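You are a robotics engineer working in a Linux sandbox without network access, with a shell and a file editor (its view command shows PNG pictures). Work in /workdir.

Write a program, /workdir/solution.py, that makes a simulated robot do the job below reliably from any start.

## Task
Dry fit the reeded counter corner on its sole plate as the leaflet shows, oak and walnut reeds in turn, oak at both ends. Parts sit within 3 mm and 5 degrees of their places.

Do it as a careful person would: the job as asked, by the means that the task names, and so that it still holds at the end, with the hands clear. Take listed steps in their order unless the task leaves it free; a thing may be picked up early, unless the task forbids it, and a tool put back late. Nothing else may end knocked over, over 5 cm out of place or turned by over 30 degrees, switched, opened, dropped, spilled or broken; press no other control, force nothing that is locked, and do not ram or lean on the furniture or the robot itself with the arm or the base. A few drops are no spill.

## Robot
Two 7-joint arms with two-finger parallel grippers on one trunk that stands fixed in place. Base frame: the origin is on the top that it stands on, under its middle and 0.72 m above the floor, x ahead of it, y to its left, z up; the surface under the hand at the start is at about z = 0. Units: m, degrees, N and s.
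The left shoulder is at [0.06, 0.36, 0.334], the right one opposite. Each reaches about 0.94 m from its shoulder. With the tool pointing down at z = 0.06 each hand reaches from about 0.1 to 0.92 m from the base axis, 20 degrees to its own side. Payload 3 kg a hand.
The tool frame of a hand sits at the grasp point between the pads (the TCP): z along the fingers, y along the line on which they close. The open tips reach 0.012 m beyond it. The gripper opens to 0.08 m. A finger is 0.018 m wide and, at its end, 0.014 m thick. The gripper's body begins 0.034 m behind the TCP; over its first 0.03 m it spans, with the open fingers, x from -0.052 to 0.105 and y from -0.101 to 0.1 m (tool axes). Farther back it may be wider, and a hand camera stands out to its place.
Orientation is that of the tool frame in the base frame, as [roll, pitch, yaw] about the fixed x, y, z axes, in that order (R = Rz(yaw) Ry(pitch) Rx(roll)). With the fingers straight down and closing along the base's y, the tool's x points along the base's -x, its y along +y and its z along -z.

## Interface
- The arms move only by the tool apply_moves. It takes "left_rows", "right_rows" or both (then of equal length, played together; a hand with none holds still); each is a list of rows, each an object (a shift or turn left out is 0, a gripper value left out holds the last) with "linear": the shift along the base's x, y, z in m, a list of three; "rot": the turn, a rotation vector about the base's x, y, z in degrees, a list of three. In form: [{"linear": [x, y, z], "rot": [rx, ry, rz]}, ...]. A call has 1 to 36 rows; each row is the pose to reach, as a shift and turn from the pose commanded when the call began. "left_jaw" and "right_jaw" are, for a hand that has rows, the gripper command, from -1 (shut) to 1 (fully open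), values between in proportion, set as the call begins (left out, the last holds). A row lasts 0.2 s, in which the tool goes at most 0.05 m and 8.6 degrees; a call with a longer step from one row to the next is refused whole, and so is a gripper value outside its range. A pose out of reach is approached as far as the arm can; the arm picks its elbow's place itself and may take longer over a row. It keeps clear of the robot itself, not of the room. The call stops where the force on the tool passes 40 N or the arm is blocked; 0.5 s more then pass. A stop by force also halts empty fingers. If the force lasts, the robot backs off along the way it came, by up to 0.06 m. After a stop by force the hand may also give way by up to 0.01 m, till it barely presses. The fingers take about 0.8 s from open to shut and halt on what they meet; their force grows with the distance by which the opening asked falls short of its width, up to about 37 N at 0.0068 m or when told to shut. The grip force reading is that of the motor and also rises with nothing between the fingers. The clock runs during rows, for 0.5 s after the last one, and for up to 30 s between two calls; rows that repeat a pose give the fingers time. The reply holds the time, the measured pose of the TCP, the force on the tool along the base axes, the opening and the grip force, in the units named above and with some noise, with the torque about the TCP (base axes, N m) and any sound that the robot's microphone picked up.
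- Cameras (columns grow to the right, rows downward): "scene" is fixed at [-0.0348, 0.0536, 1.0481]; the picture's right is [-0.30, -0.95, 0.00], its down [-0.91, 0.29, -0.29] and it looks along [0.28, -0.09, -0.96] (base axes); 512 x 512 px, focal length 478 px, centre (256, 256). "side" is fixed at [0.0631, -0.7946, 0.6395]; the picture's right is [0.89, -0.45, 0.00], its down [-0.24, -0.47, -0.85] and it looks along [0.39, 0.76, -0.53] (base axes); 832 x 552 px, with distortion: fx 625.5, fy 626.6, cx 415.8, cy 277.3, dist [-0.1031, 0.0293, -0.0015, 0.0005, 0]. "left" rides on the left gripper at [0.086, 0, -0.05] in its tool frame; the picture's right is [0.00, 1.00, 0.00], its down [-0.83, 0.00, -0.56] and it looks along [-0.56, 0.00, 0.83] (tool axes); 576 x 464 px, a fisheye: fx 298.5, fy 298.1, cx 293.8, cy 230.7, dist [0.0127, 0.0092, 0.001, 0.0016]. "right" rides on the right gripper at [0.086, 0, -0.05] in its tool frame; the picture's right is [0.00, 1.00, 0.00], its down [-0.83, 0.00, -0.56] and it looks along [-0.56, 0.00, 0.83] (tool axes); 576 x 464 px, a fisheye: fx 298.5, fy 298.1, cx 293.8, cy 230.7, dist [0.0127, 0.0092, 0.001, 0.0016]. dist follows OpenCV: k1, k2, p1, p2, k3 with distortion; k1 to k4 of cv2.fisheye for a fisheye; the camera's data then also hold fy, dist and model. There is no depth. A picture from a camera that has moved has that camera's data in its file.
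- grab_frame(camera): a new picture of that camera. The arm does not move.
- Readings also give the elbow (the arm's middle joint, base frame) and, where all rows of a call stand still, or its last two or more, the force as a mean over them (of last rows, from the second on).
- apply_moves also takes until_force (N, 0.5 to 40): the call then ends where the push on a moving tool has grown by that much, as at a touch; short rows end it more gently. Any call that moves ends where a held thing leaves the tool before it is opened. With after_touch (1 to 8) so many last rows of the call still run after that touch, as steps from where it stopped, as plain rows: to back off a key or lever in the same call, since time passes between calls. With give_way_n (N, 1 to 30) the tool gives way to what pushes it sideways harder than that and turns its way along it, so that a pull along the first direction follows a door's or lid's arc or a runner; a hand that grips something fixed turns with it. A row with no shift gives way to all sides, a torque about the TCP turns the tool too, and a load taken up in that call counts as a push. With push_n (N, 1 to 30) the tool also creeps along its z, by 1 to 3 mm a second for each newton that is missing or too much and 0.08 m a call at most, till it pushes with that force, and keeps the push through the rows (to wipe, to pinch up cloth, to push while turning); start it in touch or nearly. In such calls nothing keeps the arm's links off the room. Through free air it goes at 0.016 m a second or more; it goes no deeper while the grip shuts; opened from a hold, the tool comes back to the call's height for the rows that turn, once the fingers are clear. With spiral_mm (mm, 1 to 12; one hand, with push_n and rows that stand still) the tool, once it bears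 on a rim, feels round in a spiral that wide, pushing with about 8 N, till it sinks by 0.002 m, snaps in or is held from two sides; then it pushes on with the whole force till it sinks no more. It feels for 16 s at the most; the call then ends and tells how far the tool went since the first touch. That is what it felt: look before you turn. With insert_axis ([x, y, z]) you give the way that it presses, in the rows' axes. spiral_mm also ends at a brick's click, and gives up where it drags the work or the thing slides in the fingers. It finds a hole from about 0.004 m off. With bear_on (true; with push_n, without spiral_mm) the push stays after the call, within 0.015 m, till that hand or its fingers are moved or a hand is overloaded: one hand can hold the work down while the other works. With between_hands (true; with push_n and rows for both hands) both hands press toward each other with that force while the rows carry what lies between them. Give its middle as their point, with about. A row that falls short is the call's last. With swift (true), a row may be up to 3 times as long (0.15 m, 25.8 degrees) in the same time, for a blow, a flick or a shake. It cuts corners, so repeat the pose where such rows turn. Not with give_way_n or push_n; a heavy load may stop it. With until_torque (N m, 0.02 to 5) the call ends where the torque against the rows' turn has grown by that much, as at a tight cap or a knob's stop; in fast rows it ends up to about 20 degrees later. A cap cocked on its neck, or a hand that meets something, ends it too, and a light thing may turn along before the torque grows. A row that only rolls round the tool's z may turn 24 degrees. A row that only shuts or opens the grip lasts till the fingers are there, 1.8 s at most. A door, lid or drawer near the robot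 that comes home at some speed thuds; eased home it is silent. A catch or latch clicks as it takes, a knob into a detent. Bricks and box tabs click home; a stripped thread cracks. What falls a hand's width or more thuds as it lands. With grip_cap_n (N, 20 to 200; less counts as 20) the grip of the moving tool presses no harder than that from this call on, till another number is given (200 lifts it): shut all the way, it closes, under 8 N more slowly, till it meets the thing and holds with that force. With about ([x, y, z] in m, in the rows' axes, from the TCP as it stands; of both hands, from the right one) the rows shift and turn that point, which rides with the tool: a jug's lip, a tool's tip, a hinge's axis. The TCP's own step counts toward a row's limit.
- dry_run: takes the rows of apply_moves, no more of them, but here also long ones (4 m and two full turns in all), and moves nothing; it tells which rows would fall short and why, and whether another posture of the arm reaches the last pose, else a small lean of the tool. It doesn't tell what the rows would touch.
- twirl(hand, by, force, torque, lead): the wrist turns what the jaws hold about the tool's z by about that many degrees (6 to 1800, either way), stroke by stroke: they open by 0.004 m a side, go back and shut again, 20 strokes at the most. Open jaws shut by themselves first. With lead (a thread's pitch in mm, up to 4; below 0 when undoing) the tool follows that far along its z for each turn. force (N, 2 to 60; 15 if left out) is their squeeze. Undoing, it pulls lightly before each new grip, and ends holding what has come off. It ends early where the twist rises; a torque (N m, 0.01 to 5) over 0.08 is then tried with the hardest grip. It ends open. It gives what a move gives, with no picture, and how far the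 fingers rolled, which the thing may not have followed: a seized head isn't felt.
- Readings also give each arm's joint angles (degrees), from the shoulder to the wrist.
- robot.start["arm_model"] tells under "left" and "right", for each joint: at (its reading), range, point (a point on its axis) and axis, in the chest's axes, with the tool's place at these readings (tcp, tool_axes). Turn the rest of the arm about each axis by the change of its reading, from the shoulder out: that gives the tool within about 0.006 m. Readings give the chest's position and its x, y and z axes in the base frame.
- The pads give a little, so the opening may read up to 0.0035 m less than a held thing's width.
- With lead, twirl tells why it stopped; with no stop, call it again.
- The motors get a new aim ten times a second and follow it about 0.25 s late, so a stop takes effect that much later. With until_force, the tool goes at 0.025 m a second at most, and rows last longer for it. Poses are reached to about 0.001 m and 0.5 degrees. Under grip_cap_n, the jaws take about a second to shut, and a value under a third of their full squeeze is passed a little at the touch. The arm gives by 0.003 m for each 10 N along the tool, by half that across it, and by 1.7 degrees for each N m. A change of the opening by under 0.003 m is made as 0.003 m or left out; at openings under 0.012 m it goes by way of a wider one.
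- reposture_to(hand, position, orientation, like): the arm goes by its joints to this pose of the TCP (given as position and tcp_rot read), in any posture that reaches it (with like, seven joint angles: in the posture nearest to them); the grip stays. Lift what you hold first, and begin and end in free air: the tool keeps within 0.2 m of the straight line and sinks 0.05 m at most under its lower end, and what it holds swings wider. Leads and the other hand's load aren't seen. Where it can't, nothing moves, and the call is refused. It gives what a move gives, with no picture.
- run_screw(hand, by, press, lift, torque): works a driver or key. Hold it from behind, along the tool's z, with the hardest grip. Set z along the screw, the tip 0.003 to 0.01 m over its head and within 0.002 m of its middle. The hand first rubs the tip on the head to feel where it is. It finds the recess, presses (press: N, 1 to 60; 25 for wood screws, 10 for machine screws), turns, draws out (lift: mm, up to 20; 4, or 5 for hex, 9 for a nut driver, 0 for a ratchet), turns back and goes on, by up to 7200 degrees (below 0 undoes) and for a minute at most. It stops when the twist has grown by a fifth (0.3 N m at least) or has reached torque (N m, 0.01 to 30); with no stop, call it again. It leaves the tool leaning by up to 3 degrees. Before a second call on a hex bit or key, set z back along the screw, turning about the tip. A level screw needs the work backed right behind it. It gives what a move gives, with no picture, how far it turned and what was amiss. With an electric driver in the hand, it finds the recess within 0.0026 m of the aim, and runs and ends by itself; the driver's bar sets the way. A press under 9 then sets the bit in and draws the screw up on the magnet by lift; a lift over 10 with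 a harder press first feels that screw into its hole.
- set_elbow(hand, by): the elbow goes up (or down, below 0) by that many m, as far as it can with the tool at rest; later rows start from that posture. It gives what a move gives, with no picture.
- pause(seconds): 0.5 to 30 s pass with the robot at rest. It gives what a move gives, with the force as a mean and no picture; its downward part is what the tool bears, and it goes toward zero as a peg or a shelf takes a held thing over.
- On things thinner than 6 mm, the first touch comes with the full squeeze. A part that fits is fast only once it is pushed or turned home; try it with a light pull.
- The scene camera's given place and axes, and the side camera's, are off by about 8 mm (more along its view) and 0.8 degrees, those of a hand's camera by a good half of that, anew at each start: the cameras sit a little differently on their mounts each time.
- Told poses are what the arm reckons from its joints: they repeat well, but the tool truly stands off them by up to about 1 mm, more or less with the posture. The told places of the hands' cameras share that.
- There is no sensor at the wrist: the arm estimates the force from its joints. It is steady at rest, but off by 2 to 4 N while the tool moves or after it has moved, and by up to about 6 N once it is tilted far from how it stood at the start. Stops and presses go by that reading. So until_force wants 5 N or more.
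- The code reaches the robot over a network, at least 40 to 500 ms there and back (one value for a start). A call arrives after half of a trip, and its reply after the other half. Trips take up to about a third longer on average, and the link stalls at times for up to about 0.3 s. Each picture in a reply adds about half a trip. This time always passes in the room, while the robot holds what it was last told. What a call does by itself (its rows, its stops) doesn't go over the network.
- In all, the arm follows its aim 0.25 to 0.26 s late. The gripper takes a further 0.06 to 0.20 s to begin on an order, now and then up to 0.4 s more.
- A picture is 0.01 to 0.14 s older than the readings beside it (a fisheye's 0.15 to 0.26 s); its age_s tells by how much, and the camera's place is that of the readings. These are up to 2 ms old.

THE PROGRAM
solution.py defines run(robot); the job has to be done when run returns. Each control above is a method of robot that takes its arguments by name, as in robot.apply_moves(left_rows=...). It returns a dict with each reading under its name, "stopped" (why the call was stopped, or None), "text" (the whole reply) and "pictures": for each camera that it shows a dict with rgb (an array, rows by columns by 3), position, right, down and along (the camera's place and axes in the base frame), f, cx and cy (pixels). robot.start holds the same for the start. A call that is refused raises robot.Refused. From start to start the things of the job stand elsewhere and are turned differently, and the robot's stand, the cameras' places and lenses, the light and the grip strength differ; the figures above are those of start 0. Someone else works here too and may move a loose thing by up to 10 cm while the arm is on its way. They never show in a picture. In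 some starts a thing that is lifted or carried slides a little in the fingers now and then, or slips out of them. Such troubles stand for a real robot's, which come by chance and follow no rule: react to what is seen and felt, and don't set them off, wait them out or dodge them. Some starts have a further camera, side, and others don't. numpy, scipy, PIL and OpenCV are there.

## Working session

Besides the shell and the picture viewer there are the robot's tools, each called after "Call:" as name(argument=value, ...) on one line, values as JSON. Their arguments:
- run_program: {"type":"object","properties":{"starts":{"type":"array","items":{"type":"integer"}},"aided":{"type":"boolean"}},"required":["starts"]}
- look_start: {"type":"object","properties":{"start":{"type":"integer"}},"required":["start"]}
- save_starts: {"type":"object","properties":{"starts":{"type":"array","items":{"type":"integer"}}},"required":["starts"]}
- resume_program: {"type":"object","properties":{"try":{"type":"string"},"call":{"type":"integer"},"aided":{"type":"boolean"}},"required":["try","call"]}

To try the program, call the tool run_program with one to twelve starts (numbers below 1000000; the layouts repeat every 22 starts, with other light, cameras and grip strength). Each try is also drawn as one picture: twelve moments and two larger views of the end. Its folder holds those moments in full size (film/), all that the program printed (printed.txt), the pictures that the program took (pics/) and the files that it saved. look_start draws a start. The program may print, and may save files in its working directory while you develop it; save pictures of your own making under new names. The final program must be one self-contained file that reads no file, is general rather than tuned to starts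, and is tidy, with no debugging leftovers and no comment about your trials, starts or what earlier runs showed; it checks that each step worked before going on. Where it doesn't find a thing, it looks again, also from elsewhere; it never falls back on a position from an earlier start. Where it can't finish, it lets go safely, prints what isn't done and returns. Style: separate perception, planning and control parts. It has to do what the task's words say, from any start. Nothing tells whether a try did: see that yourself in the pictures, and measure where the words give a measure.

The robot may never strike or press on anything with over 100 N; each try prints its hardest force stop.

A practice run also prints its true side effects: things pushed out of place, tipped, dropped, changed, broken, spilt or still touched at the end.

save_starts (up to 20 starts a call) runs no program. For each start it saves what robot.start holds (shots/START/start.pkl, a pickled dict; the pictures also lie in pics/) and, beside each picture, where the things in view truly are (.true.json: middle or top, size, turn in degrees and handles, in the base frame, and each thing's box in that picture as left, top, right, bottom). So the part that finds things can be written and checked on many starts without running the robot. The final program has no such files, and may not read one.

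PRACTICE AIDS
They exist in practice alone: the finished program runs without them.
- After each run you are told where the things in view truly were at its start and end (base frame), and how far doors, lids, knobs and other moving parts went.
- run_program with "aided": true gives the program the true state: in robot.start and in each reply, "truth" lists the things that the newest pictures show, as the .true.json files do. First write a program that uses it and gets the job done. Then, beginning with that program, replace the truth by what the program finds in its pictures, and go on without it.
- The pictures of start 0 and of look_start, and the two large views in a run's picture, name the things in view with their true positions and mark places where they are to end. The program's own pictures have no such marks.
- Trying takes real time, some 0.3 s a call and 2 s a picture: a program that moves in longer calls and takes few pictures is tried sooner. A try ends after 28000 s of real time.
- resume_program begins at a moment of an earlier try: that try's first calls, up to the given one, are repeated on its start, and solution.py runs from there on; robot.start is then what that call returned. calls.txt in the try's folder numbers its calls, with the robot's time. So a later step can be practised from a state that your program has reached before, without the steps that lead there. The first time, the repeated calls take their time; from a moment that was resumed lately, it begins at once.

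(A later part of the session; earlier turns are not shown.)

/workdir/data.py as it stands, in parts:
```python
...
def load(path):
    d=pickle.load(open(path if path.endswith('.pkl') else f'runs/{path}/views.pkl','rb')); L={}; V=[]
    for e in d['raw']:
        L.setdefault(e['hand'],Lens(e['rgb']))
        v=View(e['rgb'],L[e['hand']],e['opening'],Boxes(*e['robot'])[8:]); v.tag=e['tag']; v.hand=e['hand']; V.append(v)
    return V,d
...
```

```bash
cd /workdir && for f in runs/01[1-7]_*/log.txt; do grep -H "MISHAP" $f | grep -v "did not get" | cut -c6-170; done; echo; grep '^\[' runs/017_start4/log.txt | grep -v "   move\|_spot\|guide" | cut -c1-170 | sed -n '30,140p'
```

```text
011_start0/log.txt:[190 618s] MISHAP the holes of the sole plate can't be made out [0.28 0.05 0.01]
011_start0/log.txt:[195 631s] MISHAP the holes of the sole plate can't be made out [0.28 0.05 0.01]
011_start0/log.txt:[244 759s] MISHAP the holes of the sole plate can't be made out [0.28 0.05 0.01]
011_start0/log.txt:[249 773s] MISHAP the holes of the sole plate can't be made out [0.28 0.05 0.01]
011_start0/log.txt:[298 936s] MISHAP the holes of the sole plate can't be made out [0.28 0.05 0.01]
011_start0/log.txt:[303 949s] MISHAP the holes of the sole plate can't be made out [0.28 0.05 0.01]
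011_start0/log.txt:[352 1135s] MISHAP the holes of the sole plate can't be made out [0.28 0.05 0.01]
011_start0/log.txt:[357 1149s] MISHAP the holes of the sole plate can't be made out [0.28 0.05 0.01]
011_start0/log.txt:[406 1315s] MISHAP the holes of the sole plate can't be made out [0.28 0.05 0.01]
011_start0/log.txt:[411 1331s] MISHAP the holes of the sole plate can't be made out [0.28 0.05 0.01]
011_start0/log.txt:[460 1509s] MISHAP the holes of the sole plate can't be made out [0.28 0.05 0.01]
011_start0/log.txt:[465 1526s] MISHAP the holes of the sole plate can't be made out [0.28 0.05 0.01]
011_start0/log.txt:[514 1691s] MISHAP the holes of the sole plate can't be made out [0.28 0.05 0.01]
011_start0/log.txt:[519 1706s] MISHAP the holes of the sole plate can't be made out [0.28 0.05 0.01]
011_start0/log.txt:[568 1875s] MISHAP the holes of the sole plate can't be made out [0.28 0.05 0.01]
011_start0/log.txt:[573 1891s] MISHAP the holes of the sole plate can't be made out [0.28 0.05 0.01]
011_start0/log.txt:[622 2068s] MISHAP the holes of the sole plate can't be made out [0.28 0.05 0.01]
011_start0/log.txt:[627 2084s] MISHAP the holes of the sole plate can't be made out [0.28 0.05 0.01]
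011_start1/log.txt:[221 663s] MISHAP the top rib is not where it was [0.2  0.63 0.01]
011_start1/log.txt:[750 2520s] MISHAP the right arm finds no way
011_start1/log.txt:[757 2526s] MISHAP the right arm finds no way
011_start1/log.txt:[764 2532s] MISHAP the right arm finds no way
011_start1/log.txt:[771 2539s] MISHAP the right arm finds no way
011_start14/log.txt:[372 1030s] MISHAP the walnut reed slipped out of the left hand [ 0.38 -0.06  0.2 ]
011_start14/log.txt:[379 1037s] MISHAP the left arm finds no way
011_start14/log.txt:[410 1121s] MISHAP the walnut reed slipped out of the left hand [0.45 0.19 0.12]
011_start14/log.txt:[600 1709s] MISHAP the cap is not where it was [ 0.26 -0.62  0.01]
011_start3/log.txt:[185 552s] MISHAP the holes of the sole plate can't be made out [0.28 0.05 0.01]
011_start3/log.txt:[190 562s] MISHAP the holes of the sole plate can't be made out [0.28 0.05 0.01]
011_start3/log.txt:[239 672s] MISHAP the holes of the sole plate can't be made out [0.28 0.05 0.01]
011_start3/log.txt:[244 682s] MISHAP the holes of the sole plate can't be made out [0.28 0.05 0.01]
011_start3/log.txt:[293 816s] MISHAP the holes of the sole plate can't be made out [0.28 0.05 0.01]
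011_start3/log.txt:[298 839s] MISHAP the holes of the sole plate can't be made out [0.28 0.05 0.01]
011_start3/log.txt:[347 983s] MISHAP the holes of the sole plate can't be made out [0.28 0.05 0.01]
011_start3/log.txt:[352 1001s] MISHAP the holes of the sole plate can't be made out [0.28 0.05 0.01]
011_start3/log.txt:[401 1160s] MISHAP the holes of the sole plate can't be made out [0.28 0.05 0.01]
011_start3/log.txt:[406 1174s] MISHAP the holes of the sole plate can't be made out [0.28 0.05 0.01]
011_start3/log.txt:[455 1321s] MISHAP the holes of the sole plate can't be made out [0.28 0.05 0.01]
011_start3/log.txt:[460 1337s] MISHAP the holes of the sole plate can't be made out [0.28 0.05 0.01]
011_start3/log.txt:[509 1495s] MISHAP the holes of the sole plate can't be made out [0.28 0.05 0.01]
011_start3/log.txt:[514 1509s] MISHAP the holes of the sole plate can't be made out [0.28 0.05 0.01]
011_start3/log.txt:[563 1655s] MISHAP the holes of the sole plate can't be made out [0.28 0.05 0.01]
011_start3/log.txt:[568 1668s] MISHAP the holes of the sole plate can't be made out [0.28 0.05 0.01]
011_start3/log.txt:[617 1819s] MISHAP the holes of the sole plate can't be made out [0.28 0.05 0.01]
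011_start3/log.txt:[622 1834s] MISHAP the holes of the sole plate can't be made out [0.28 0.05 0.01]
013_start1/log.txt:[599 2348s] MISHAP the cap does not go in [0.23 0.2  0.12]
013_start19/log.txt:[120 733s] MISHAP the jaws missed the stud [ 0.43 -0.03  0.01]
013_start19/log.txt:[145 820s] MISHAP the jaws missed the stud [ 0.43 -0.03  0.01]
013_start19/log.txt:[511 2173s] MISHAP the walnut reed slipped out of the left hand [ 0.4  -0.11  0.14]
013_start20/log.txt:[97 697s] MISHAP the dowel slipped out of the left hand [ 0.2  -0.3   0.16]
013_start3/log.txt:[130 727s] MISHAP the stud does not seem to sit right [ 0.31 -0.04  0.06]
013_start5/log.txt:[74 588s] MISHAP the cap is not where it was [ 0.24 -0.37  0.01]
013_start5/log.txt:[100 699s] MISHAP the cap is not where it was [ 0.28 -0.39  0.01]
013_start5/log.txt:[140 904s] MISHAP the cap is not where it was [ 0.29 -0.38  0.01]
017_start16/log.txt:[440 1461s] MISHAP the walnut reed does not seem to sit right [0.28 0.24 0.06]
017_start17/log.txt:[100 612s] MISHAP the dowel is not where it was [ 0.35 -0.3   0.01]
017_start18/log.txt:[97 619s] MISHAP the cap is not where it was [ 0.25 -0.31  0.01]
017_start2/log.txt:[196 829s] MISHAP the right arm was held up on its way
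017_start2/log.txt:[197 836s] MISHAP the top rib slipped out of the right hand [0.25 0.15 0.05]
017_start4/log.txt:[164 729s] MISHAP the top rib is not where it was [0.26 0.39 0.01]
017_start4/log.txt:[287 1060s] MISHAP the oak reed does not seem to sit right [0.3  0.26 0.06]
017_start4/log.txt:[540 1702s] MISHAP the dowel slipped out of the right hand [0.36 0.22 0.17]
017_start8/log.txt:[322 1207s] MISHAP the walnut reed slipped out of the right hand [0.43 0.22 0.13]
017_start8/log.txt:[518 1762s] MISHAP the cap slipped out of the left hand [ 0.15 -0.17  0.16]

[275 1035s]   SINK 0.0605
[277 1039s]   SINK 0.0205
[279 1043s]   SINK 0.0605
[281 1047s]   SINK 0.0201
[283 1053s]   SINK 0.0608
[286 1057s]   seat v55 False
[287 1060s] MISHAP the oak reed does not seem to sit right [0.3  0.26 0.06]
[299 1089s] RECOUNT 2s lacking {}
[299 1090s] PLAN 0s left oak reed [427.97 395.75  58.5 ] -> slot8 cost 0.0/0.1/1.2 lean 0 open 41
[315 1126s]   load v62 [-1.39 -0.02  0.6   0.08  5.34  0.  ] sup 0.84 n 99
[325 1153s]   seat v63 True
[325 1153s] PLAN 0s left oak reed [482.57 366.26  58.5 ] -> slot9 cost 0.0/0.0/0.5 lean 0 open 41
[339 1185s]   load v66 [-1.51  0.04 -0.02 -0.31  1.57  0.  ] sup 0.91 n 100
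[349 1212s]   seat v67 True
[349 1214s] PLAN 2s left oak reed [485.12 420.17  58.5 ] -> slot7 cost 1.9/0.0/1.1 lean 15 open 41
[363 1248s]   load v70 [-0.37  0.11 -0.92  0.11  4.15  0.03] sup 0.90 n 94
[373 1274s]   seat v71 True
[373 1277s] PLAN 2s left oak reed [432.31 503.67  58.5 ] -> slot6 cost 1.9/0.0/2.2 lean 15 open 41
[387 1309s]   load v74 [-2.03  0.07  1.09  0.03  1.22  0.01] sup 0.96 n 90
[394 1333s]   SINK 0.0205
[396 1339s]   SINK 0.0605
[398 1343s]   SINK 0.0201
[400 1348s]   SINK 0.0605
[405 1356s]   seat v75 True
[405 1357s] PLAN 1s left walnut reed [425.85 341.74  58.5 ] -> slot13 cost 0.0/0.0/0.6 lean 0 open 41
[419 1388s]   load v78 [-1.81  0.07 -0.21  0.17  1.43  0.  ] sup 0.95 n 99
[429 1419s]   seat v79 True
[429 1419s] PLAN 0s right walnut reed [480.45 312.38  58.5 ] -> slot10 cost 0.0/0.0/0.5 lean 0 open 41
[445 1464s]   load v82 [-0.7   0.02 -0.31  0.26  0.64 -0.  ] sup 0.97 n 100
[455 1493s]   seat v83 True
[455 1494s] PLAN 1s left walnut reed [430.23 449.88  58.5 ] -> slot12 cost 0.0/0.0/2.2 lean 0 open 41
[471 1529s]   load v86 [-1.93  0.06  1.13  0.08  1.05 -0.  ] sup 0.94 n 99
[481 1556s]   seat v87 True
[481 1557s] PLAN 1s left walnut reed [487.31 474.11  58.5 ] -> slot11 cost 1.9/0.0/1.6 lean 15 open 41
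[495 1590s]   load v90 [-1.87 -0.01  0.62  0.28  0.55  0.08] sup 0.95 n 91
[505 1618s]   seat v91 True
[505 1619s] PLAN 1s left dowel [428.93 176.19  14.  ] -> slot16 cost 0.0/0.0/0.5 lean 0 open 32
[519 1649s]   load v94 [ 1.03 -0.03 -0.5   0.09  1.67  0.  ] sup 0.96 n 32
[527 1666s]   seat v95 True
[527 1668s] PLAN 1s right dowel [540.48 182.08  14.  ] -> slot14 cost 1.6/0.0/0.0 lean 0 open 24
[540 1702s]     reposture_to stop: stopped (right hand): the held thing left the tool; the commanded pose is now the measured one
[540 1702s] MISHAP the dowel slipped out of the right hand [0.36 0.22 0.17]
[540 1702s]   SWING failed [  71.   23.   -4.  112.    2.   46. -180.] [  63.   27.    0.  104.    0.   48. -119.]
[554 1736s] RECOUNT 2s lacking {}
[554 1742s] PLAN 7s right dowel [528.57 -45.3   14.  ] -> slot14 cost 0.0/0.0/0.3 lean 0 open 32
[569 1783s]   load v104 [ 0.44  0.13 -0.31  0.1   1.64  0.  ] sup 0.86 n 30
[577 1802s]   seat v105 True
[577 1812s] PLAN 9s None
[619 1919s] RECOUNT 3s lacking {}
[619 1939s] PLAN 20s None
[660 2049s] RECOUNT 3s lacking {}
[660 2062s] PLAN 13s None
[704 2180s] RECOUNT 3s lacking {}
[704 2195s] PLAN 15s None
[747 2310s] RECOUNT 3s lacking {}
[748 2314s] END open 2 rss 281
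```

```bash
cd /workdir && grep '^\[' runs/017_start4/log.txt | awk -F'[[ ]' '$2>=236 && $2<=299' | cut -c1-200; echo; grep '^\[' runs/017_start16/log.txt | awk -F'[[ ]' '$2>=412 && $2<=480' | cut -c1-200; python3 - <<'E'
from st import *
ims=[]
for run,n in (('017_start4',54),('017_start4',55),('017_start4',105),('017_start4',98)):
    e=pickle.load(open(f'runs/{run}/view{n:03d}.pkl','rb')); ims.append(e['rgb']['rgb'][...,::-1])
cv2.imwrite('v/a.png',np.vstack([np.hstack(ims[:2]),np.hstack(ims[2:])]))
E
```

```text
[237 916s]    move right F [ 0.4 -0.8  0.7] w 78.4 z 42.4 stop: None 
[244 942s]   load v50 [-0.28 -0.03  0.75 -0.2  -0.5  -0.05] sup 0.85 n 421
[244 942s]   guide [-0.23 -0.08 -0.23  0.02  0.02  0.06]
[247 955s]    move right F [-1.6  0.4 -0.9] w 58.0 z 118.8 stop: None 
[248 958s]    move right F [-2.5  1.3  2.6] w 58.0 z 110.3 stop: None 
[252 966s]   seat v51 True
[252 967s] PLAN 1s right oak reed [424.05 288.38  58.5 ] -> slot5 cost 0.0/0.0/0.5 lean 0 open 41
[255 976s]    _spot oak reed v52 [ 0.43  0.27 -0.    0.    0.    0.  ] sup 0.92 n 48
[258 982s]    _spot oak reed v53 [-0.11  0.17 -0.    0.    0.    0.  ] sup 0.93 n 138
[260 986s]    move right F [-0.5 -1.5  1.2] w 41.8 z 98.4 stop: None 
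[266 1005s]   load v54 [-1.53 -0.05  0.84 -0.25  0.97  0.  ] sup 0.84 n 98
[266 1005s]   guide [ 0.44  0.51 -0.56  0.01 -0.06  0.13]
[269 1013s]    move right F [-2.4 -0.3 -1.2] w 21.1 z 198.1 stop: None 
[270 1021s]    move right F [-1.   1.  -2.7] w 21.1 z 125.1 stop: None 
[273 1028s]   SINK 0.0205
[274 1031s]    move right F [-2.7 -0.9  7.9] w 20.5 z 130.7 stop: None 
[275 1035s]   SINK 0.0605
[277 1039s]   SINK 0.0205
[278 1041s]    move right F [-0.4 -1.3 -2.4] w 20.5 z 130.9 stop: None 
[279 1043s]   SINK 0.0605
[281 1047s]   SINK 0.0201
[282 1050s]    move right F [-2.2 -1.3  7.2] w 20.1 z 136.4 stop: None 
[283 1053s]   SINK 0.0608
[286 1057s]   seat v55 False
[287 1060s] MISHAP the oak reed does not seem to sit right [0.3  0.26 0.06]
[299 1089s] RECOUNT 2s lacking {}
[299 1090s] PLAN 0s left oak reed [427.97 395.75  58.5 ] -> slot8 cost 0.0/0.1/1.2 lean 0 open 41

[415 1394s]   seat v76 True
[415 1397s] PLAN 3s left walnut reed [467.07 491.71  58.5 ] -> slot10 cost 3.8/0.0/0.6 lean 29 open 41
[418 1405s]    _spot walnut reed v77 [ 0.11  0.07 -0.    0.    0.    0.  ] sup 0.98 n 31
[421 1411s]    _spot walnut reed v78 [0.13 0.08 0.   0.   0.   0.  ] sup 0.94 n 87
[423 1414s]    move left F [ 1.2 -0.2  2. ] w 41.6 z 99.2 stop: None 
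[429 1430s]   load v79 [-1.76  0.2   1.05 -0.08  0.6  -0.05] sup 0.90 n 64
[429 1430s]   guide [-0.14 -0.1   0.16 -0.02 -0.04 -0.15]
[432 1438s]    move left F [-1.7 -1.2  2.4] w 21.3 z 200.6 stop: None 
[433 1447s]    move left F [ 0.2 -0.7  1.6] w 21.3 z 127.9 stop: None 
[439 1460s]   seat v80 False
[440 1461s] MISHAP the walnut reed does not seem to sit right [0.28 0.24 0.06]
[455 1502s] RECOUNT 1s lacking {}
[455 1502s] PLAN 1s left dowel [201.7 -10.   14. ] -> slot16 cost 0.0/0.0/0.6 lean 0 open 32
[460 1516s]    _spot dowel v85 [ 0.3  -0.69 -0.    0.    0.    0.  ] sup 1.00 n 29
[463 1521s]    _spot dowel v86 [-0.13 -0.01 -0.    0.    0.    0.  ] sup 1.00 n 94
[465 1524s]    move left F [-0.7 -0.3  1.2] w 31.8 z 22.0 stop: None 
[471 1544s]   load v87 [ 0.43  0.13 -0.17 -0.09  1.36 -0.  ] sup 0.89 n 31
[471 1544s]   guide [ 0.04  0.02 -0.16 -0.08 -0.04  0.08]
[474 1553s]    move left F [-0.8 -0.3  1.6] w 11.2 z 126.2 stop: None 
[475 1555s]    move left F [-0.4 -0.1  0.4] w 11.2 z 125.1 stop: None 
[479 1563s]   seat v88 True
[479 1563s] PLAN 0s right dowel [440.37  84.6   14.  ] -> slot14 cost 0.0/0.0/0.3 lean 0 open 32
```

View /workdir/v/a.png

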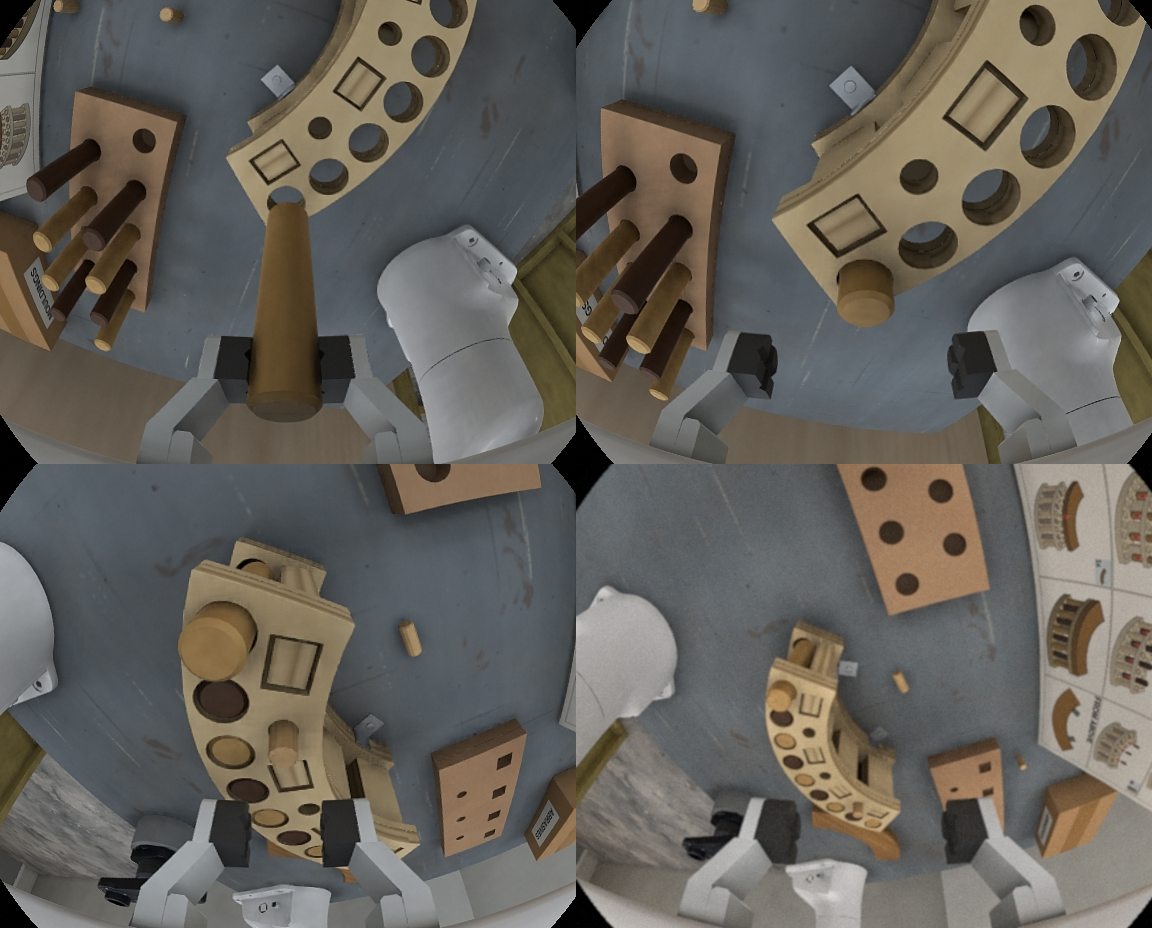

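```bash
cd /workdir && cat src/20_perception.py
```

```text
# =============================================================================
# Perception: pictures
# =============================================================================

# Each material's range of hue (degrees), saturation and brightness, in log colour ratios against the bench top.
MATERIALS = {"plywood": ((52, 66), (0.21, 0.49), (-0.7, 1.2)),
             "oak": ((55, 68), (0.45, 0.92), (-1.1, 0.9)),
             "oak board": ((47, 58), (0.40, 0.75), (-1.1, 0.5)),
             "walnut": ((20, 55), (0.25, 0.98), (-3.0, -0.22)),
             "beech": ((49, 62), (0.28, 0.60), (-1.0, 0.8)),
             "fibreboard": ((40, 50), (0.30, 0.56), (-1.1, 0.6)),
             "card": ((47, 59), (0.32, 0.70), (-0.9, 0.7)),
             "paper": ((-200, 200), (-1.0, 0.17), (0.2, 3.0))}


def lookup(image, pixels):
    """Values of an image at a two-dimensional array of sub-pixel places."""
    return cv2.remap(image, pixels.astype(np.float32), None, cv2.INTER_LINEAR, borderMode=cv2.BORDER_REPLICATE)


class Lens:
    """A hand's fisheye camera, with what has been learnt of how it sits on its mount."""

    def __init__(self, picture):
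        self.focal = np.array([picture["f"], picture["fy"]])
        self.centre = np.array([picture["cx"], picture["cy"]])
        self.bending = np.r_[picture["dist"][::-1], 1.0]
        self.size = np.array(picture["rgb"].shape[1::-1])
        self.error = EYE
        self.bench_colour = None
        grid = np.stack(np.meshgrid(*[np.arange(0, n, 2) for n in self.size]), -1)
        self.coarse_rays = self.rays(grid)

    def project(self, points):
        across = length(points[..., :2]) + 1e-12
        angle = np.arctan2(across, points[..., 2])
        scale = angle * np.polyval(self.bending, angle * angle) / across
        return points[..., :2] * scale[..., None] * self.focal + self.centre

    def rays(self, pixels):
        flat = (pixels - self.centre) / self.focal
        angle = bent = length(flat)
        for _ in range(6):
            angle = bent / np.polyval(self.bending, angle * angle)
        return np.concatenate([unit(flat) * np.sin(angle)[..., None], np.cos(angle)[..., None]], -1)

    def covers(self, pixels, border=6):
        inside = np.abs(pixels - (self.size - 1) / 2) < (self.size - 1) / 2 - border
        return inside[..., 0] & inside[..., 1] & (length(pixels - self.centre) < 1.06 * self.focal[0] - border)


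class View:
    """One picture of a hand's camera, with the pose of the tool and the robot's parts at that moment."""

    def __init__(self, picture, lens, opening, links):
        axes = np.array([picture["right"], picture["down"], picture["along"]]).T
        self.told = pose(picture["position"], Rotation.from_matrix(axes).as_matrix())
        self.tool = self.told @ inverse(CAMERA_MOUNT)
        self.lens = lens
        self.robot = (fingers(opening).grown(1 * MM) + PALM[:2]).placed(self.tool) + links
        self.image = cv2.GaussianBlur(picture["rgb"].astype(np.float32), (0, 0), 0.7)
        if lens.bench_colour is None:
            lens.bench_colour = self._bench_colour()

    @property
    def camera(self):
        return self.told @ self.lens.error

    @property
    def eye(self):
        return self.camera[:3, 3]

    def project(self, points):
        return self.lens.project(carry(inverse(self.camera), points))

    def _bench_colour(self):
        """The log colour of the bench top, which is cooler than what stands on it and darker than the leaflet."""
        spots = lattice(np.arange(0.1, 0.6, 0.01), np.arange(-0.4, 0.4, 0.01), [0])
        colours = np.log(self.colours(spots[self.sees(spots, Boxes())]) + 4)
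        warmth = colours[:, 0] - colours[:, 2]
        return np.median(colours[warmth < np.percentile(warmth, 40)], 0)

    def colours(self, points):
        return lookup(self.image, self.project(points)[None])[0] if len(points) else np.zeros((0, 3))

    def likeness(self, material, colours=None):
        """From 0 to 1, how much each pixel, or each of the given colours, looks like a material."""
        logs = np.log((self.image if colours is None else colours) + 4) - self.lens.bench_colour
        red, yellow = np.moveaxis(-np.diff(logs), -1, 0)
        measures = np.degrees(np.arctan2(yellow, red)), np.hypot(red, yellow), logs[..., 1]
        like = 1.0
        for values, (low, high), blur in zip(measures, MATERIALS[material], (2.5, 0.04, 0.1)):
            like = like * ramp(values, low - blur, low + blur) * ramp(-values, -high - blur, -high + blur)
        return like

    def sees(self, points, blockers, slack=1 * MM):
        """Which points lie in the picture with neither the robot nor a blocker in front of them."""
        seen = self.lens.covers(self.project(points))
        rays = points[seen] - self.eye
        seen[seen] = (self.robot + blockers).hits(self.eye, unit(rays)) > length(rays) - slack
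        return seen

    def depths(self, boxes):
        """A half-size picture of the distance to the nearest of the boxes."""
        rays = self.lens.coarse_rays
        return boxes.placed(inverse(self.camera)).hits(np.zeros(3), rays.reshape(-1, 3)).reshape(rays.shape[:2])


# =============================================================================
# Perception: fitting a model's edges to pictures
# =============================================================================

@dataclass
class Trace:
    """Edges found in one view: the model's points, the normals there and the pixels found."""
    view: View
    points: np.ndarray
    normals: np.ndarray
    pixels: np.ndarray
    weights: np.ndarray
    sharp: np.ndarray

    def misses(self, frame):
        """How many pixels each edge lies from the model, and how that changes as the model's point moves."""
        world = carry(frame, self.points)
        along = dot(self.view.project(world[:, None] + np.r_[np.zeros((1, 3)), 1e-5 * np.eye(3)]),
                    self.normals[:, None])
        return world, dot(self.pixels, self.normals) - along[:, 0], (along[:, 1:] - along[:, :1]) / 1e-5


def visible_edges(view, thing, blockers):
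    """Those samples of a thing's edges that a view should show, with the way out of the thing at each."""
    shape = thing.shape
    edges = shape.edges @ thing.pose[:3, :3].T
    edges[:, 0] += thing.pose[:3, 3]
    facing = dot(edges[:, 2:], view.eye - edges[:, :1]) > 0
    outline = facing[:, 0] != facing[:, 1]
    index = np.flatnonzero(np.where(shape.rims, facing[:, 0], outline))
    if shape is STUD:
        blockers = blockers + thing.boxes.grown(-1.6 * MM)
    index = index[view.sees(edges[index, 0], blockers)]
    outward = edges[index, 3] + np.where(shape.rims[index, None], 0.0, edges[index, 2])
    return index, edges[index, 0], edges[index, 1], outward, outline[index]


def trace_edges(view, thing, blockers, doubt):
    """Look for each visible edge of a thing within `doubt` metres of where it should be."""
    shape = thing.shape
    index, world, tangents, outward, outline = visible_edges(view, thing, blockers)
    if len(index) < 8:
        return None
    pixels = view.project(world)
    along = view.project(world + 1e-4 * tangents) - pixels
    weights = np.minimum(1.0, length(along) * shape.spacing / 1e-4 / 2.5)
    along = unit(along)
    normals = along[:, ::-1] * (1, -1)
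    normals *= np.sign(dot(view.project(world + 1e-4 * outward) - pixels, normals))[:, None]

    reach = np.clip(doubt * view.lens.focal[0] / np.median(length(world - view.eye)), 2.0, 16.0)
    steps = np.arange(-np.ceil(reach) - 3, np.ceil(reach) + 3.1, 0.5)
    line = pixels[:, None] + normals[:, None] * steps[:, None]
    colours = sum(lookup(view.image, line + k * along[:, None]) for k in (-1, 0, 1)) / 3
    slopes = 2 * gaussian_filter1d(colours, 1.0, axis=1, order=1) / (colours.mean((1, 2))[:, None, None] + 10)
    inside = np.roll(colours, 4, 1)
    darkening = np.maximum(-slopes[..., :2].mean(-1), 0)
    if shape.bright:
        strength = darkening
    else:
        like = view.likeness(shape.material, inside)
        own = unit((inside * (like[..., None] + 0.01)).sum(1))[:, None]
        shading = dot(slopes, own)
        tinting = length(slopes - shading[..., None] * own)
        strength = np.where(outline[:, None], np.hypot(2.5 * tinting, 0.3 * shading), darkening) * (0.3 + 0.7 * like)

    peaks = (strength >= np.roll(strength, 1, 1)) & (strength > np.roll(strength, -1, 1)) & (np.abs(steps) <= reach)
    best = (peaks * strength * np.exp(-0.5 * (steps / (0.7 * reach)) ** 2)).argmax(1).clip(1, len(steps) - 2)
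    rows = np.arange(len(best))
    before, top, after = (strength[rows, best + k] for k in (-1, 0, 1))
    offsets = steps[best] + 0.25 * np.clip((before - after) / (before - 2 * top + after - 1e-9), -1, 1)
    sharp = ramp(top, 0.025, 0.07) * peaks[rows, best]
    return Trace(view, shape.edges[index, 0], normals, pixels + normals * offsets[:, None], weights, sharp)


def trust(trace, misses, tolerance):
    """Weights that fade out faint edges and strays; neighbouring samples err alike, so each counts little."""
    return trace.weights * trace.sharp / (1 + (misses / tolerance) ** 2) ** 2


def tolerance_of(misses):
    return max(0.7, 2.0 * np.median(np.abs(misses)))


def narrowing(doubt):
    return [doubt, doubt / 1.5, doubt / 2.5, min(doubt / 4, 1.5 * MM), min(doubt / 4, 1 * MM)]


@dataclass
class Fit:
    """A fitted pose, the share of its visible edges that the pictures bear out, and how many those are."""
    pose: np.ndarray
    support: float
    count: float

    def holds(self, support=0.5):
        return self.support > support and self.count > 8


def support_of(traces, frame):
    total = sum(t.weights.sum() for t in traces)
    borne = sum((t.weights * t.sharp * ramp(-np.abs(t.misses(frame)[1]), -1.6, -0.8)).sum() for t in traces)
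    return Fit(frame, borne / max(total, 1e-9), total)


def fit_pose(views, thing, blockers, freedom, doubt, frame=None):
    """Move a thing until its edges lie on those of the views.

    `freedom` tells how far it may be expected to shift (m) and turn (degrees) along and about
    the axes of `frame`, which by default are the base's axes through its middle.
    """
    frame = pose(thing.middle) if frame is None else frame
    stiffness = np.diag(1 / np.maximum(np.r_[freedom[:3], np.radians(freedom[3:])], 1e-7) ** 2)
    start, moved, traces = inverse(frame) @ thing.pose, EYE, []
    for reach in narrowing(doubt):
        now = thing.at(frame @ moved @ start)
        traces = [t for t in (trace_edges(v, now, blockers, reach) for v in views) if t]
        for _ in range(3 if traces else 0):
            matrix, vector = stiffness.copy(), -stiffness @ untwist(moved)
            for trace in traces:
                world, misses, slopes = trace.misses(frame @ moved @ start)
                slopes = slopes @ frame[:3, :3]
                rows = np.c_[slopes, cross(carry(inverse(frame), world), slopes)]
                weighted = rows.T * trust(trace, misses, tolerance_of(misses))
                matrix, vector = matrix + weighted @ rows, vector + weighted @ misses
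            moved = twist(np.linalg.solve(matrix, vector)) @ moved
    fit = support_of(traces, frame @ moved @ start)
    if thing.shape.round:
        unspun = pose(fit.pose[:3, 3], thing.pose[:3, :3])
        fit.pose = tipped(unspun, fit.pose[:3, 3], thing.pose[:3, 2], fit.pose[:3, 2])
    return fit


def resting(distance, degrees):
    """The freedom of a thing that stays flat on what bears it."""
    return (distance, distance, 0, 0, 0, degrees)


def calibrate(views, plate, blockers):
    """Learn how a camera sits on its mount from views of the sole plate, and return the plate's fit."""
    lens = views[0].lens
    stiffness = np.diag(1 / np.r_[[0.008] * 3, np.radians([0.8] * 3), 1.0, 1.0, 1.0] ** 2)
    frame, middle = plate.pose, pose(plate.middle)
    for doubt in (12 * MM, 4 * MM):
        traces = []
        for view in views:
            alone = fit_pose([view], plate.at(frame), blockers, (doubt, doubt, doubt / 2, 0.7, 0.7, 4), doubt)
            if alone.holds(0.7) and alone.count > 120:
                traces.append(trace_edges(view, plate.at(alone.pose), blockers, 1 * MM))
        if len(traces) < 3:
            return Fit(frame, 0.0, 0.0)
        for _ in range(8):
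            matrix, vector = stiffness.copy(), -stiffness @ np.r_[untwist(lens.error), 0, 0, 0]
            tolerance = tolerance_of(np.concatenate([trace.misses(frame)[1] for trace in traces]))
            for trace in traces:
                world, misses, slopes = trace.misses(frame)
                camera = trace.view.camera
                local = slopes @ camera[:3, :3]
                rows = np.c_[-local, -cross(carry(inverse(camera), world), local),
                             slopes[:, :2], cross(world - middle[:3, 3], slopes)[:, 2]]
                weighted = rows.T * trust(trace, misses, tolerance)
                matrix, vector = matrix + weighted @ rows, vector + weighted @ misses
            step = np.linalg.solve(matrix, vector)
            lens.error = lens.error @ twist(step[:6])
            frame = middle @ twist(np.r_[step[6:8], 0, 0, 0, step[8]]) @ inverse(middle) @ frame
    return support_of(traces, frame)
```

```bash
cd /workdir && cat src/30_search.py
```

```text
# =============================================================================
# Perception: finding things
# =============================================================================

class Evidence:
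    """For each cell of a block of space, how well the views agree that a material not yet accounted for fills it."""

    def __init__(self, depths, known, material, low, high, step):
        self.low, self.step, self.known = low, step, known
        self.maps = [(view, depth, *self._ballot(view, depth, material)) for view, depth in depths.items()]
        self.values = np.zeros(np.ceil((high - low) / step).astype(int) + 2, np.float32)
        self.strides = np.array(self.values.strides) // self.values.itemsize
        coarse = np.zeros(self.values.shape, bool)
        coarse[::2, ::2, ::2] = True
        self._fill(coarse)
        self._fill(maximum_filter(self.values > 0.2, 3) & ~coarse)

    @staticmethod
    def _ballot(view, depth, material):
        """Each pixel's vote and its weight, which is low where another thing may be the cause of what it shows."""
        colours = view.image[::2, ::2]
        like = view.likeness(material, colours)
        tall = np.max([view.likeness(other, colours) for other in ("oak", "walnut", "plywood")], 0)
        return like, like * np.where(np.isfinite(depth), 0.4, 1.0) + (1 - like) * (1 - 0.7 * tall)

    def _fill(self, chosen):
        cells = np.argwhere(chosen)
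        cells = cells[cells[:, 2] * self.step + self.low[2] > 0]
        for some in np.array_split(cells, 1 + len(cells) // 20000):
            points = some * self.step + self.low
            values = self._poll(points)
            likely = np.flatnonzero(values > 0.1)
            near = self.known[self.known.distances(points[likely[::16]]).min(0, initial=1.0) < 0.04]
            values[likely] *= near.distances(points[likely]).min(1, initial=1.0) > 3 * MM
            self.values[tuple(some.T)] = values

    def _poll(self, points):
        votes, voters = np.zeros(len(points)), np.full(len(points), 0.4)
        for view, depth, likes, weights in self.maps:
            index = np.flatnonzero(voters - 4 * votes < 2.0)
            pixels = view.project(points[index])
            inside = view.lens.covers(pixels)
            index, (column, row) = index[inside], np.rint(pixels[inside] / 2).astype(int).T
            away = length(points[index] - view.eye)
            weight = weights[row, column] * np.minimum(1.0, (0.45 / away) ** 2) * (depth[row, column] > away - 4 * MM)
            votes[index] += weight * likes[row, column]
            voters[index] += weight
        return votes / voters

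    def seeds(self, height, border, stride):
        """The cells at a height, and not within a border, where the material may well be."""
        level, rim = round((height - self.low[2]) / self.step), int(border / self.step) + 1
        cells = rim + stride * np.argwhere(self.values[rim:-rim:stride, rim:-rim:stride, level] > 0.3)
        return np.c_[cells, np.full(len(cells), level)]

    def about(self, cells, offsets):
        """The mean evidence at the offsets from each of the cells."""
        index = (cells @ self.strides)[:, None] + np.rint(offsets / self.step).astype(int) @ self.strides
        return self.values.take(index, mode="clip").mean(1)


def plain_attitudes(shape):
    """The ways in which a thing may rest on the bench at the origin."""
    width, thickness, height = shape.size
    if shape not in BARS:
        limit = 180 if shape in ARCS else 40 if shape is LEAFLET else 90
        return [turn("z", a) for a in range(-limit, limit, 4)]
    headings, rolls = ((0,), (0,)) if shape.round else (range(0, 180, 15), (0, 90))
    return ([shift(z=height / 2 + RACK_FLOOR * (shape in REEDS)) @ turn("z", a) for a in headings]
            + [shift(z=(width if roll else thickness) / 2) @ turn("z", a) @ turn("x", 90) @ turn("z", roll)
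               for roll in rolls for a in range(0, 180, 10)])


def awkward_attitudes(shape):
    """The ways in which a thing may lie on others or lean against them."""
    _, thickness, height = shape.size
    if shape in ARCS:
        return [shift(z=z * MM) @ turn("z", a) @ shift(STUD_RADIUS) @ turn("y", pitch) @ turn("x", roll)
                @ shift(-STUD_RADIUS)
                for z, tilts in ((12, ((6, 0), (-6, 0), (0, 15), (0, -15))), (26, ((0, 0), (12, 0), (-12, 0))),
                                 (55, ((24, 0), (-24, 0))), (110, ((0, 0),)))
                for roll, pitch in tilts for a in range(0, 360, 6)]
    return [shift(z=z) @ turn("z", a) @ turn("x", 90 - slope) @ turn("z", roll)
            for z in np.arange(thickness / 2 + 7 * MM, 0.135, 7 * MM) for slope in (0, 15, 30, 45, 60, 75, 90)
            for roll in ((0,) if shape.round else (0, 90)) for a in range(0, 360 if 0 < slope < 90 else 180, 12)
            if z > 0.45 * height * np.sin(np.radians(slope))]


def guesses(depths, known, shape, attitudes, region):
    """Poses, the likeliest first, at which a shape covers its material and is not surrounded by it."""
    heights = np.array([carry(attitude, np.r_[shape.skin, shape.halo])[:, 2] for attitude in attitudes])
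    border = length(shape.halo - shape.skin[0]).max()
    low, high = np.array(region[0::2]), np.array(region[1::2])
    evidence = Evidence(depths, known, shape.material, np.r_[low - border, heights.min()],
                        np.r_[high + border, heights.max()], 3 * MM if shape in BARS + ARCS else 8 * MM)
    outward = unit(shape.halo - shape.skin[length(shape.halo[:, None] - shape.skin).argmin(1)])
    seeds, frames, scores = {}, [], []
    for attitude in attitudes:
        skin, halo = carry(attitude, shape.skin), carry(attitude, shape.halo[outward @ attitude[2, :3] > -0.5])
        level = round(skin[0, 2], 3)
        if level not in seeds:
            seeds[level] = evidence.seeds(level, border, 1 if shape in BARS else 2)
        cover = evidence.about(seeds[level], skin - skin[0])
        cells, cover = seeds[level][cover > 0.3], cover[cover > 0.3]
        score = cover - 0.6 * evidence.about(cells, halo - skin[0])
        for k in np.argsort(-score)[:max(10, 6000 // len(attitudes))]:
            frames.append(pose((cells[k] * evidence.step + evidence.low - skin[0]) * (1, 1, 0)) @ attitude)
            scores.append(score[k])
    return [frames[k] for k in np.argsort(scores)[::-1] if scores[k] > 0.15]


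def mismatch(one, other):
    """How far two things of one shape are from filling the same room."""
    points, others = carry(one.pose, one.shape.skin), carry(other.pose, other.shape.skin)
    return length(points[:, None] - others).min(1).max()


def telling_views(views, thing, blockers, count=6):
    """The views that show a thing best: near and little hidden."""
    skin = carry(thing.pose, thing.shape.skin)
    worth = np.array([view.sees(skin, blockers).mean() ** 2 / length(thing.middle - view.eye) for view in views])
    return [views[k] for k in np.argsort(-worth)[:count] if worth[k] > 0.15 * worth.max()]


def colour_match(views, material, points, blockers):
    """How much those of the points that the views show look like a material."""
    likes = [view.likeness(material, view.colours(points[view.sees(points, blockers)])) for view in views]
    return sum(like.sum() for like in likes) / max(1, sum(len(like) for like in likes))


def set_down(thing, others):
    """A thing that all but rests flat on the bench or on a rack's floor is made to do so."""
    axes = thing.pose[:3, :3].T
    if thing.shape.round and thing.lying:
        start, end = axes[2], unit(axes[2] * (1, 1, 0))
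    else:
        start = axes[np.abs(axes[:, 2]).argmax()]
        end = UP * np.sign(start[2])
    flat = thing.at(tipped(thing.pose, thing.middle, start, end))
    foot = flat.boxes.lowest().min()
    below = thing.middle[None] * (1, 1, 0) + 2 * MM * UP
    bearers = [other.shape for other in others if other.boxes.distances(below).min() == 0]
    floor = RACK_FLOOR if bearers else 0.0
    if start @ end < np.cos(np.radians(3.5)) or abs(foot - floor) > 7 * MM or set(bearers) - {RACK}:
        return thing
    return flat.at(raised(flat.pose, floor - foot))


def examine(views, thing, others, doubt):
    """Fit a thing to several views: as it rests where that explains them, or else in any pose."""
    blockers, thing = boxes_of(others), set_down(thing, others)
    views = telling_views(views, thing, blockers)
    fit = fit_pose(views, thing, blockers, resting(doubt, 12), doubt)
    if thing.shape in LOOSE and len(views) > 1 and 0.3 < fit.support < 0.93:
        free = fit_pose(views, thing.at(fit.pose), blockers, (6 * MM,) * 3 + (10,) * 3, doubt)
        free = fit_pose(views, thing.at(free.pose), blockers, (3 * MM,) * 3 + (5,) * 3, doubt / 2)
        if free.support > fit.support + 0.05 and thing.at(free.pose).boxes.lowest().min() > -4 * MM:
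            fit = replace(free, pose=set_down(thing.at(free.pose), others).pose)
    colour = colour_match(views, thing.shape.material, carry(fit.pose, thing.shape.skin), blockers)
    return Fit(fit.pose, fit.support * ramp(colour, 0.15, 0.6), fit.count)


def least_support(shape):
    """The share of its edges that must be borne out for a thing to count as seen."""
    return 0.6 if shape in BARS else 0.25 if shape is LEAFLET else 0.45


def is_gone(views, thing, others):
    """Whether views that would show a thing well don't bear it out."""
    skin, blockers = carry(thing.pose, thing.shape.skin), boxes_of(others)
    views = [view for view in views if view.sees(skin, blockers).mean() > 0.7 and length(thing.middle - view.eye) < 0.55]
    return len(views) > 1 and not examine(views, thing, others, 4 * MM).holds(0.45)


def belies(view, thing, others):
    """Whether a view misses edges that it should show of a thing."""
    fit = fit_pose([view], thing, boxes_of(others), resting(2 * MM, 3), 3 * MM)
    return fit.count > 15 and fit.support < 0.3


def is_there(views, thing, others):
    """Whether views bear a thing out just where it is supposed to be."""
    fit = examine(views, thing, others, 3 * MM)
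    return fit.holds(least_support(thing.shape)) and mismatch(thing, thing.at(fit.pose)) < 2.5 * MM


def overlaps(thing, others):
    """Whether a thing takes room that one of the others has; holes aside."""
    solid = [other for other in others if not (thing.shape in BARS and lean_of(thing.pose) < 10
                                               and other.shape in ARCS + (RACK,))
             and not (thing.shape in ARCS and other.slot)]
    return thing.boxes.gap(boxes_of(solid)) < -6 * MM


class Search:
    """Finds things in a set of views; what is known already is taken to hide and to explain what lies there."""

    def __init__(self, views, known):
        self.views, self.known = views, list(known)
        self.depths = {view: view.depths(view.robot + boxes_of(known)) for view in views}

    def _accept(self, thing):
        self.known.append(thing)
        for view, depth in self.depths.items():
            np.minimum(depth, view.depths(thing.boxes), out=depth)

    def _candidates(self, shape, attitudes, region, count):
        """Things of a shape that might be there, a few for each place and no two of them alike."""
        chosen, middles, apart = [], np.zeros((0, 3)), 7 * MM if shape in BARS + ARCS else 16 * MM
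        for frame in guesses(self.depths, boxes_of(self.known), shape, attitudes, region):
            thing, middle = Thing(shape, frame), carry(frame, shape.skin.mean(0))
            near = np.flatnonzero(length(middles - middle) < max(shape.size[0], 20 * MM))
            if len(near) < 3 and all(mismatch(thing, chosen[k]) > apart for k in near):
                chosen, middles = chosen + [thing], np.r_[middles, [middle]]
                yield thing
            if len(chosen) == count:
                return

    def _round(self, shape, attitudes, region, wanted, support):
        rated = []
        for thing in self._candidates(shape, attitudes, region, 3 * wanted + 30):
            sure = [other for rating, other in rated if rating > 0.8]
            if len(sure) == wanted:
                break
            if not overlaps(thing, self.known + sure):
                fit = examine(self.views, thing, self.known, 7 * MM if shape in BARS else 12 * MM)
                if fit.holds(support):
                    rated.append((fit.support, thing.at(fit.pose)))
        found = []
        for _, thing in sorted(rated, key=lambda pair: -pair[0]):
            if len(found) < wanted and not overlaps(thing, self.known):
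                self._accept(thing)
                found.append(thing)
        return found

    def find(self, shape, wanted, region, awkward=False):
        """Up to so many things of a shape within (x0, x1, y0, y1)."""
        attitudes = awkward_attitudes(shape) if awkward else plain_attitudes(shape)
        found = []
        while len(found) < wanted:
            more = self._round(shape, attitudes, region, wanted - len(found), least_support(shape))
            if not more:
                break
            found += more
        return found

    def rough_plate(self, region):
        """The sole plate, before the cameras are calibrated: the bored arc that has no dowel holes."""
        unbored = np.array([on_arc(DOWEL_RADIUS, a, PLATE_HEIGHT)[:3, 3] for a in DOWEL_ANGLES])
        best, best_rating = None, 0.35
        for thing in self._candidates(PLATE, plain_attitudes(PLATE), region, 9):
            views = telling_views(self.views, thing, Boxes(), 3)
            fits = [fit_pose([view], thing, Boxes(), (0.02, 0.02, 0.006, 1, 1, 5), 12 * MM) for view in views]
            rating = sum(fit.support * colour_match([view], "plywood", carry(fit.pose, unbored), Boxes())
                         for view, fit in zip(views, fits)) / 3
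            if rating > best_rating:
                best, best_rating = thing.at(fit_pose(views, thing, Boxes(), resting(0.02, 5), 12 * MM).pose), rating
        return best


# =============================================================================
# Perception: parts in the hand and in their slots
# =============================================================================

def fit_load(view, load):
    """Where a load sits in the tool's frame. Between the pads it can slide, and pivot about the closing line.

    The held cap shows neither holes nor ends, so it is taken to have kept its place along its arc.
    """
    sideways = (0,) if load.shape is CAP else (0, 5, -5)
    freedom = (0.2 * MM if load.shape is CAP else 3 * MM, 0.5 * MM, 3 * MM, 0.7, 5, 0.7)
    frame = view.tool @ turn("y", np.degrees(np.arctan2(-view.tool[2, 0], -view.tool[2, 2])))

    def from_guess(pivot, across, down):
        moved = frame @ shift(across * MM, 0, down * MM) @ turn("y", pivot) @ inverse(frame)
        return fit_pose([view], load.at(moved @ view.tool @ load.pose), Boxes(), freedom, 4 * MM, frame)

    best = from_guess(0, 0, 0)
    if not best.holds(0.8):
        guesses = itertools.product((0, 5, -5, 10, -10, 16, -16, 24, -24), sideways, (0, 6, 12))
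        best = max([best] + [from_guess(*guess) for guess in guesses], key=lambda fit: fit.support * (fit.count > 8))
    return Fit(inverse(view.tool) @ best.pose, best.support, best.count)


def guide_offset(view, guide, blockers):
    """The small motion from where a fixed arc is taken to be to where a view shows it, or None."""
    fit = fit_pose([view], guide, blockers, (2 * MM, 2 * MM, 1.5 * MM, 0.15, 0.15, 0.7), 3 * MM)
    return fit.pose @ inverse(guide.pose) if fit.holds(0.6) and fit.count > 60 else None


def is_seated(view, part, blockers):
    """Whether a view bears out a part in its slot. Of a reed it only shows that it does not stand proud."""
    freedom = (1 * MM, 1 * MM, 3 * MM, 1.5, 1.5, 1.5)
    home, proud = (fit_pose([view], part.at(raised(part.pose, height)), blockers, freedom, 3 * MM)
                   for height in (0.0, min(part.slot.entry, REED_DEPTH)))
    if part.shape in REEDS:
        return not (proud.holds(0.7) and proud.pose[2, 3] - part.pose[2, 3] > 12 * MM)
    return home.holds(max(0.4, proud.support - 0.1)) and mismatch(part, part.at(home.pose)) < 3.5 * MM
```

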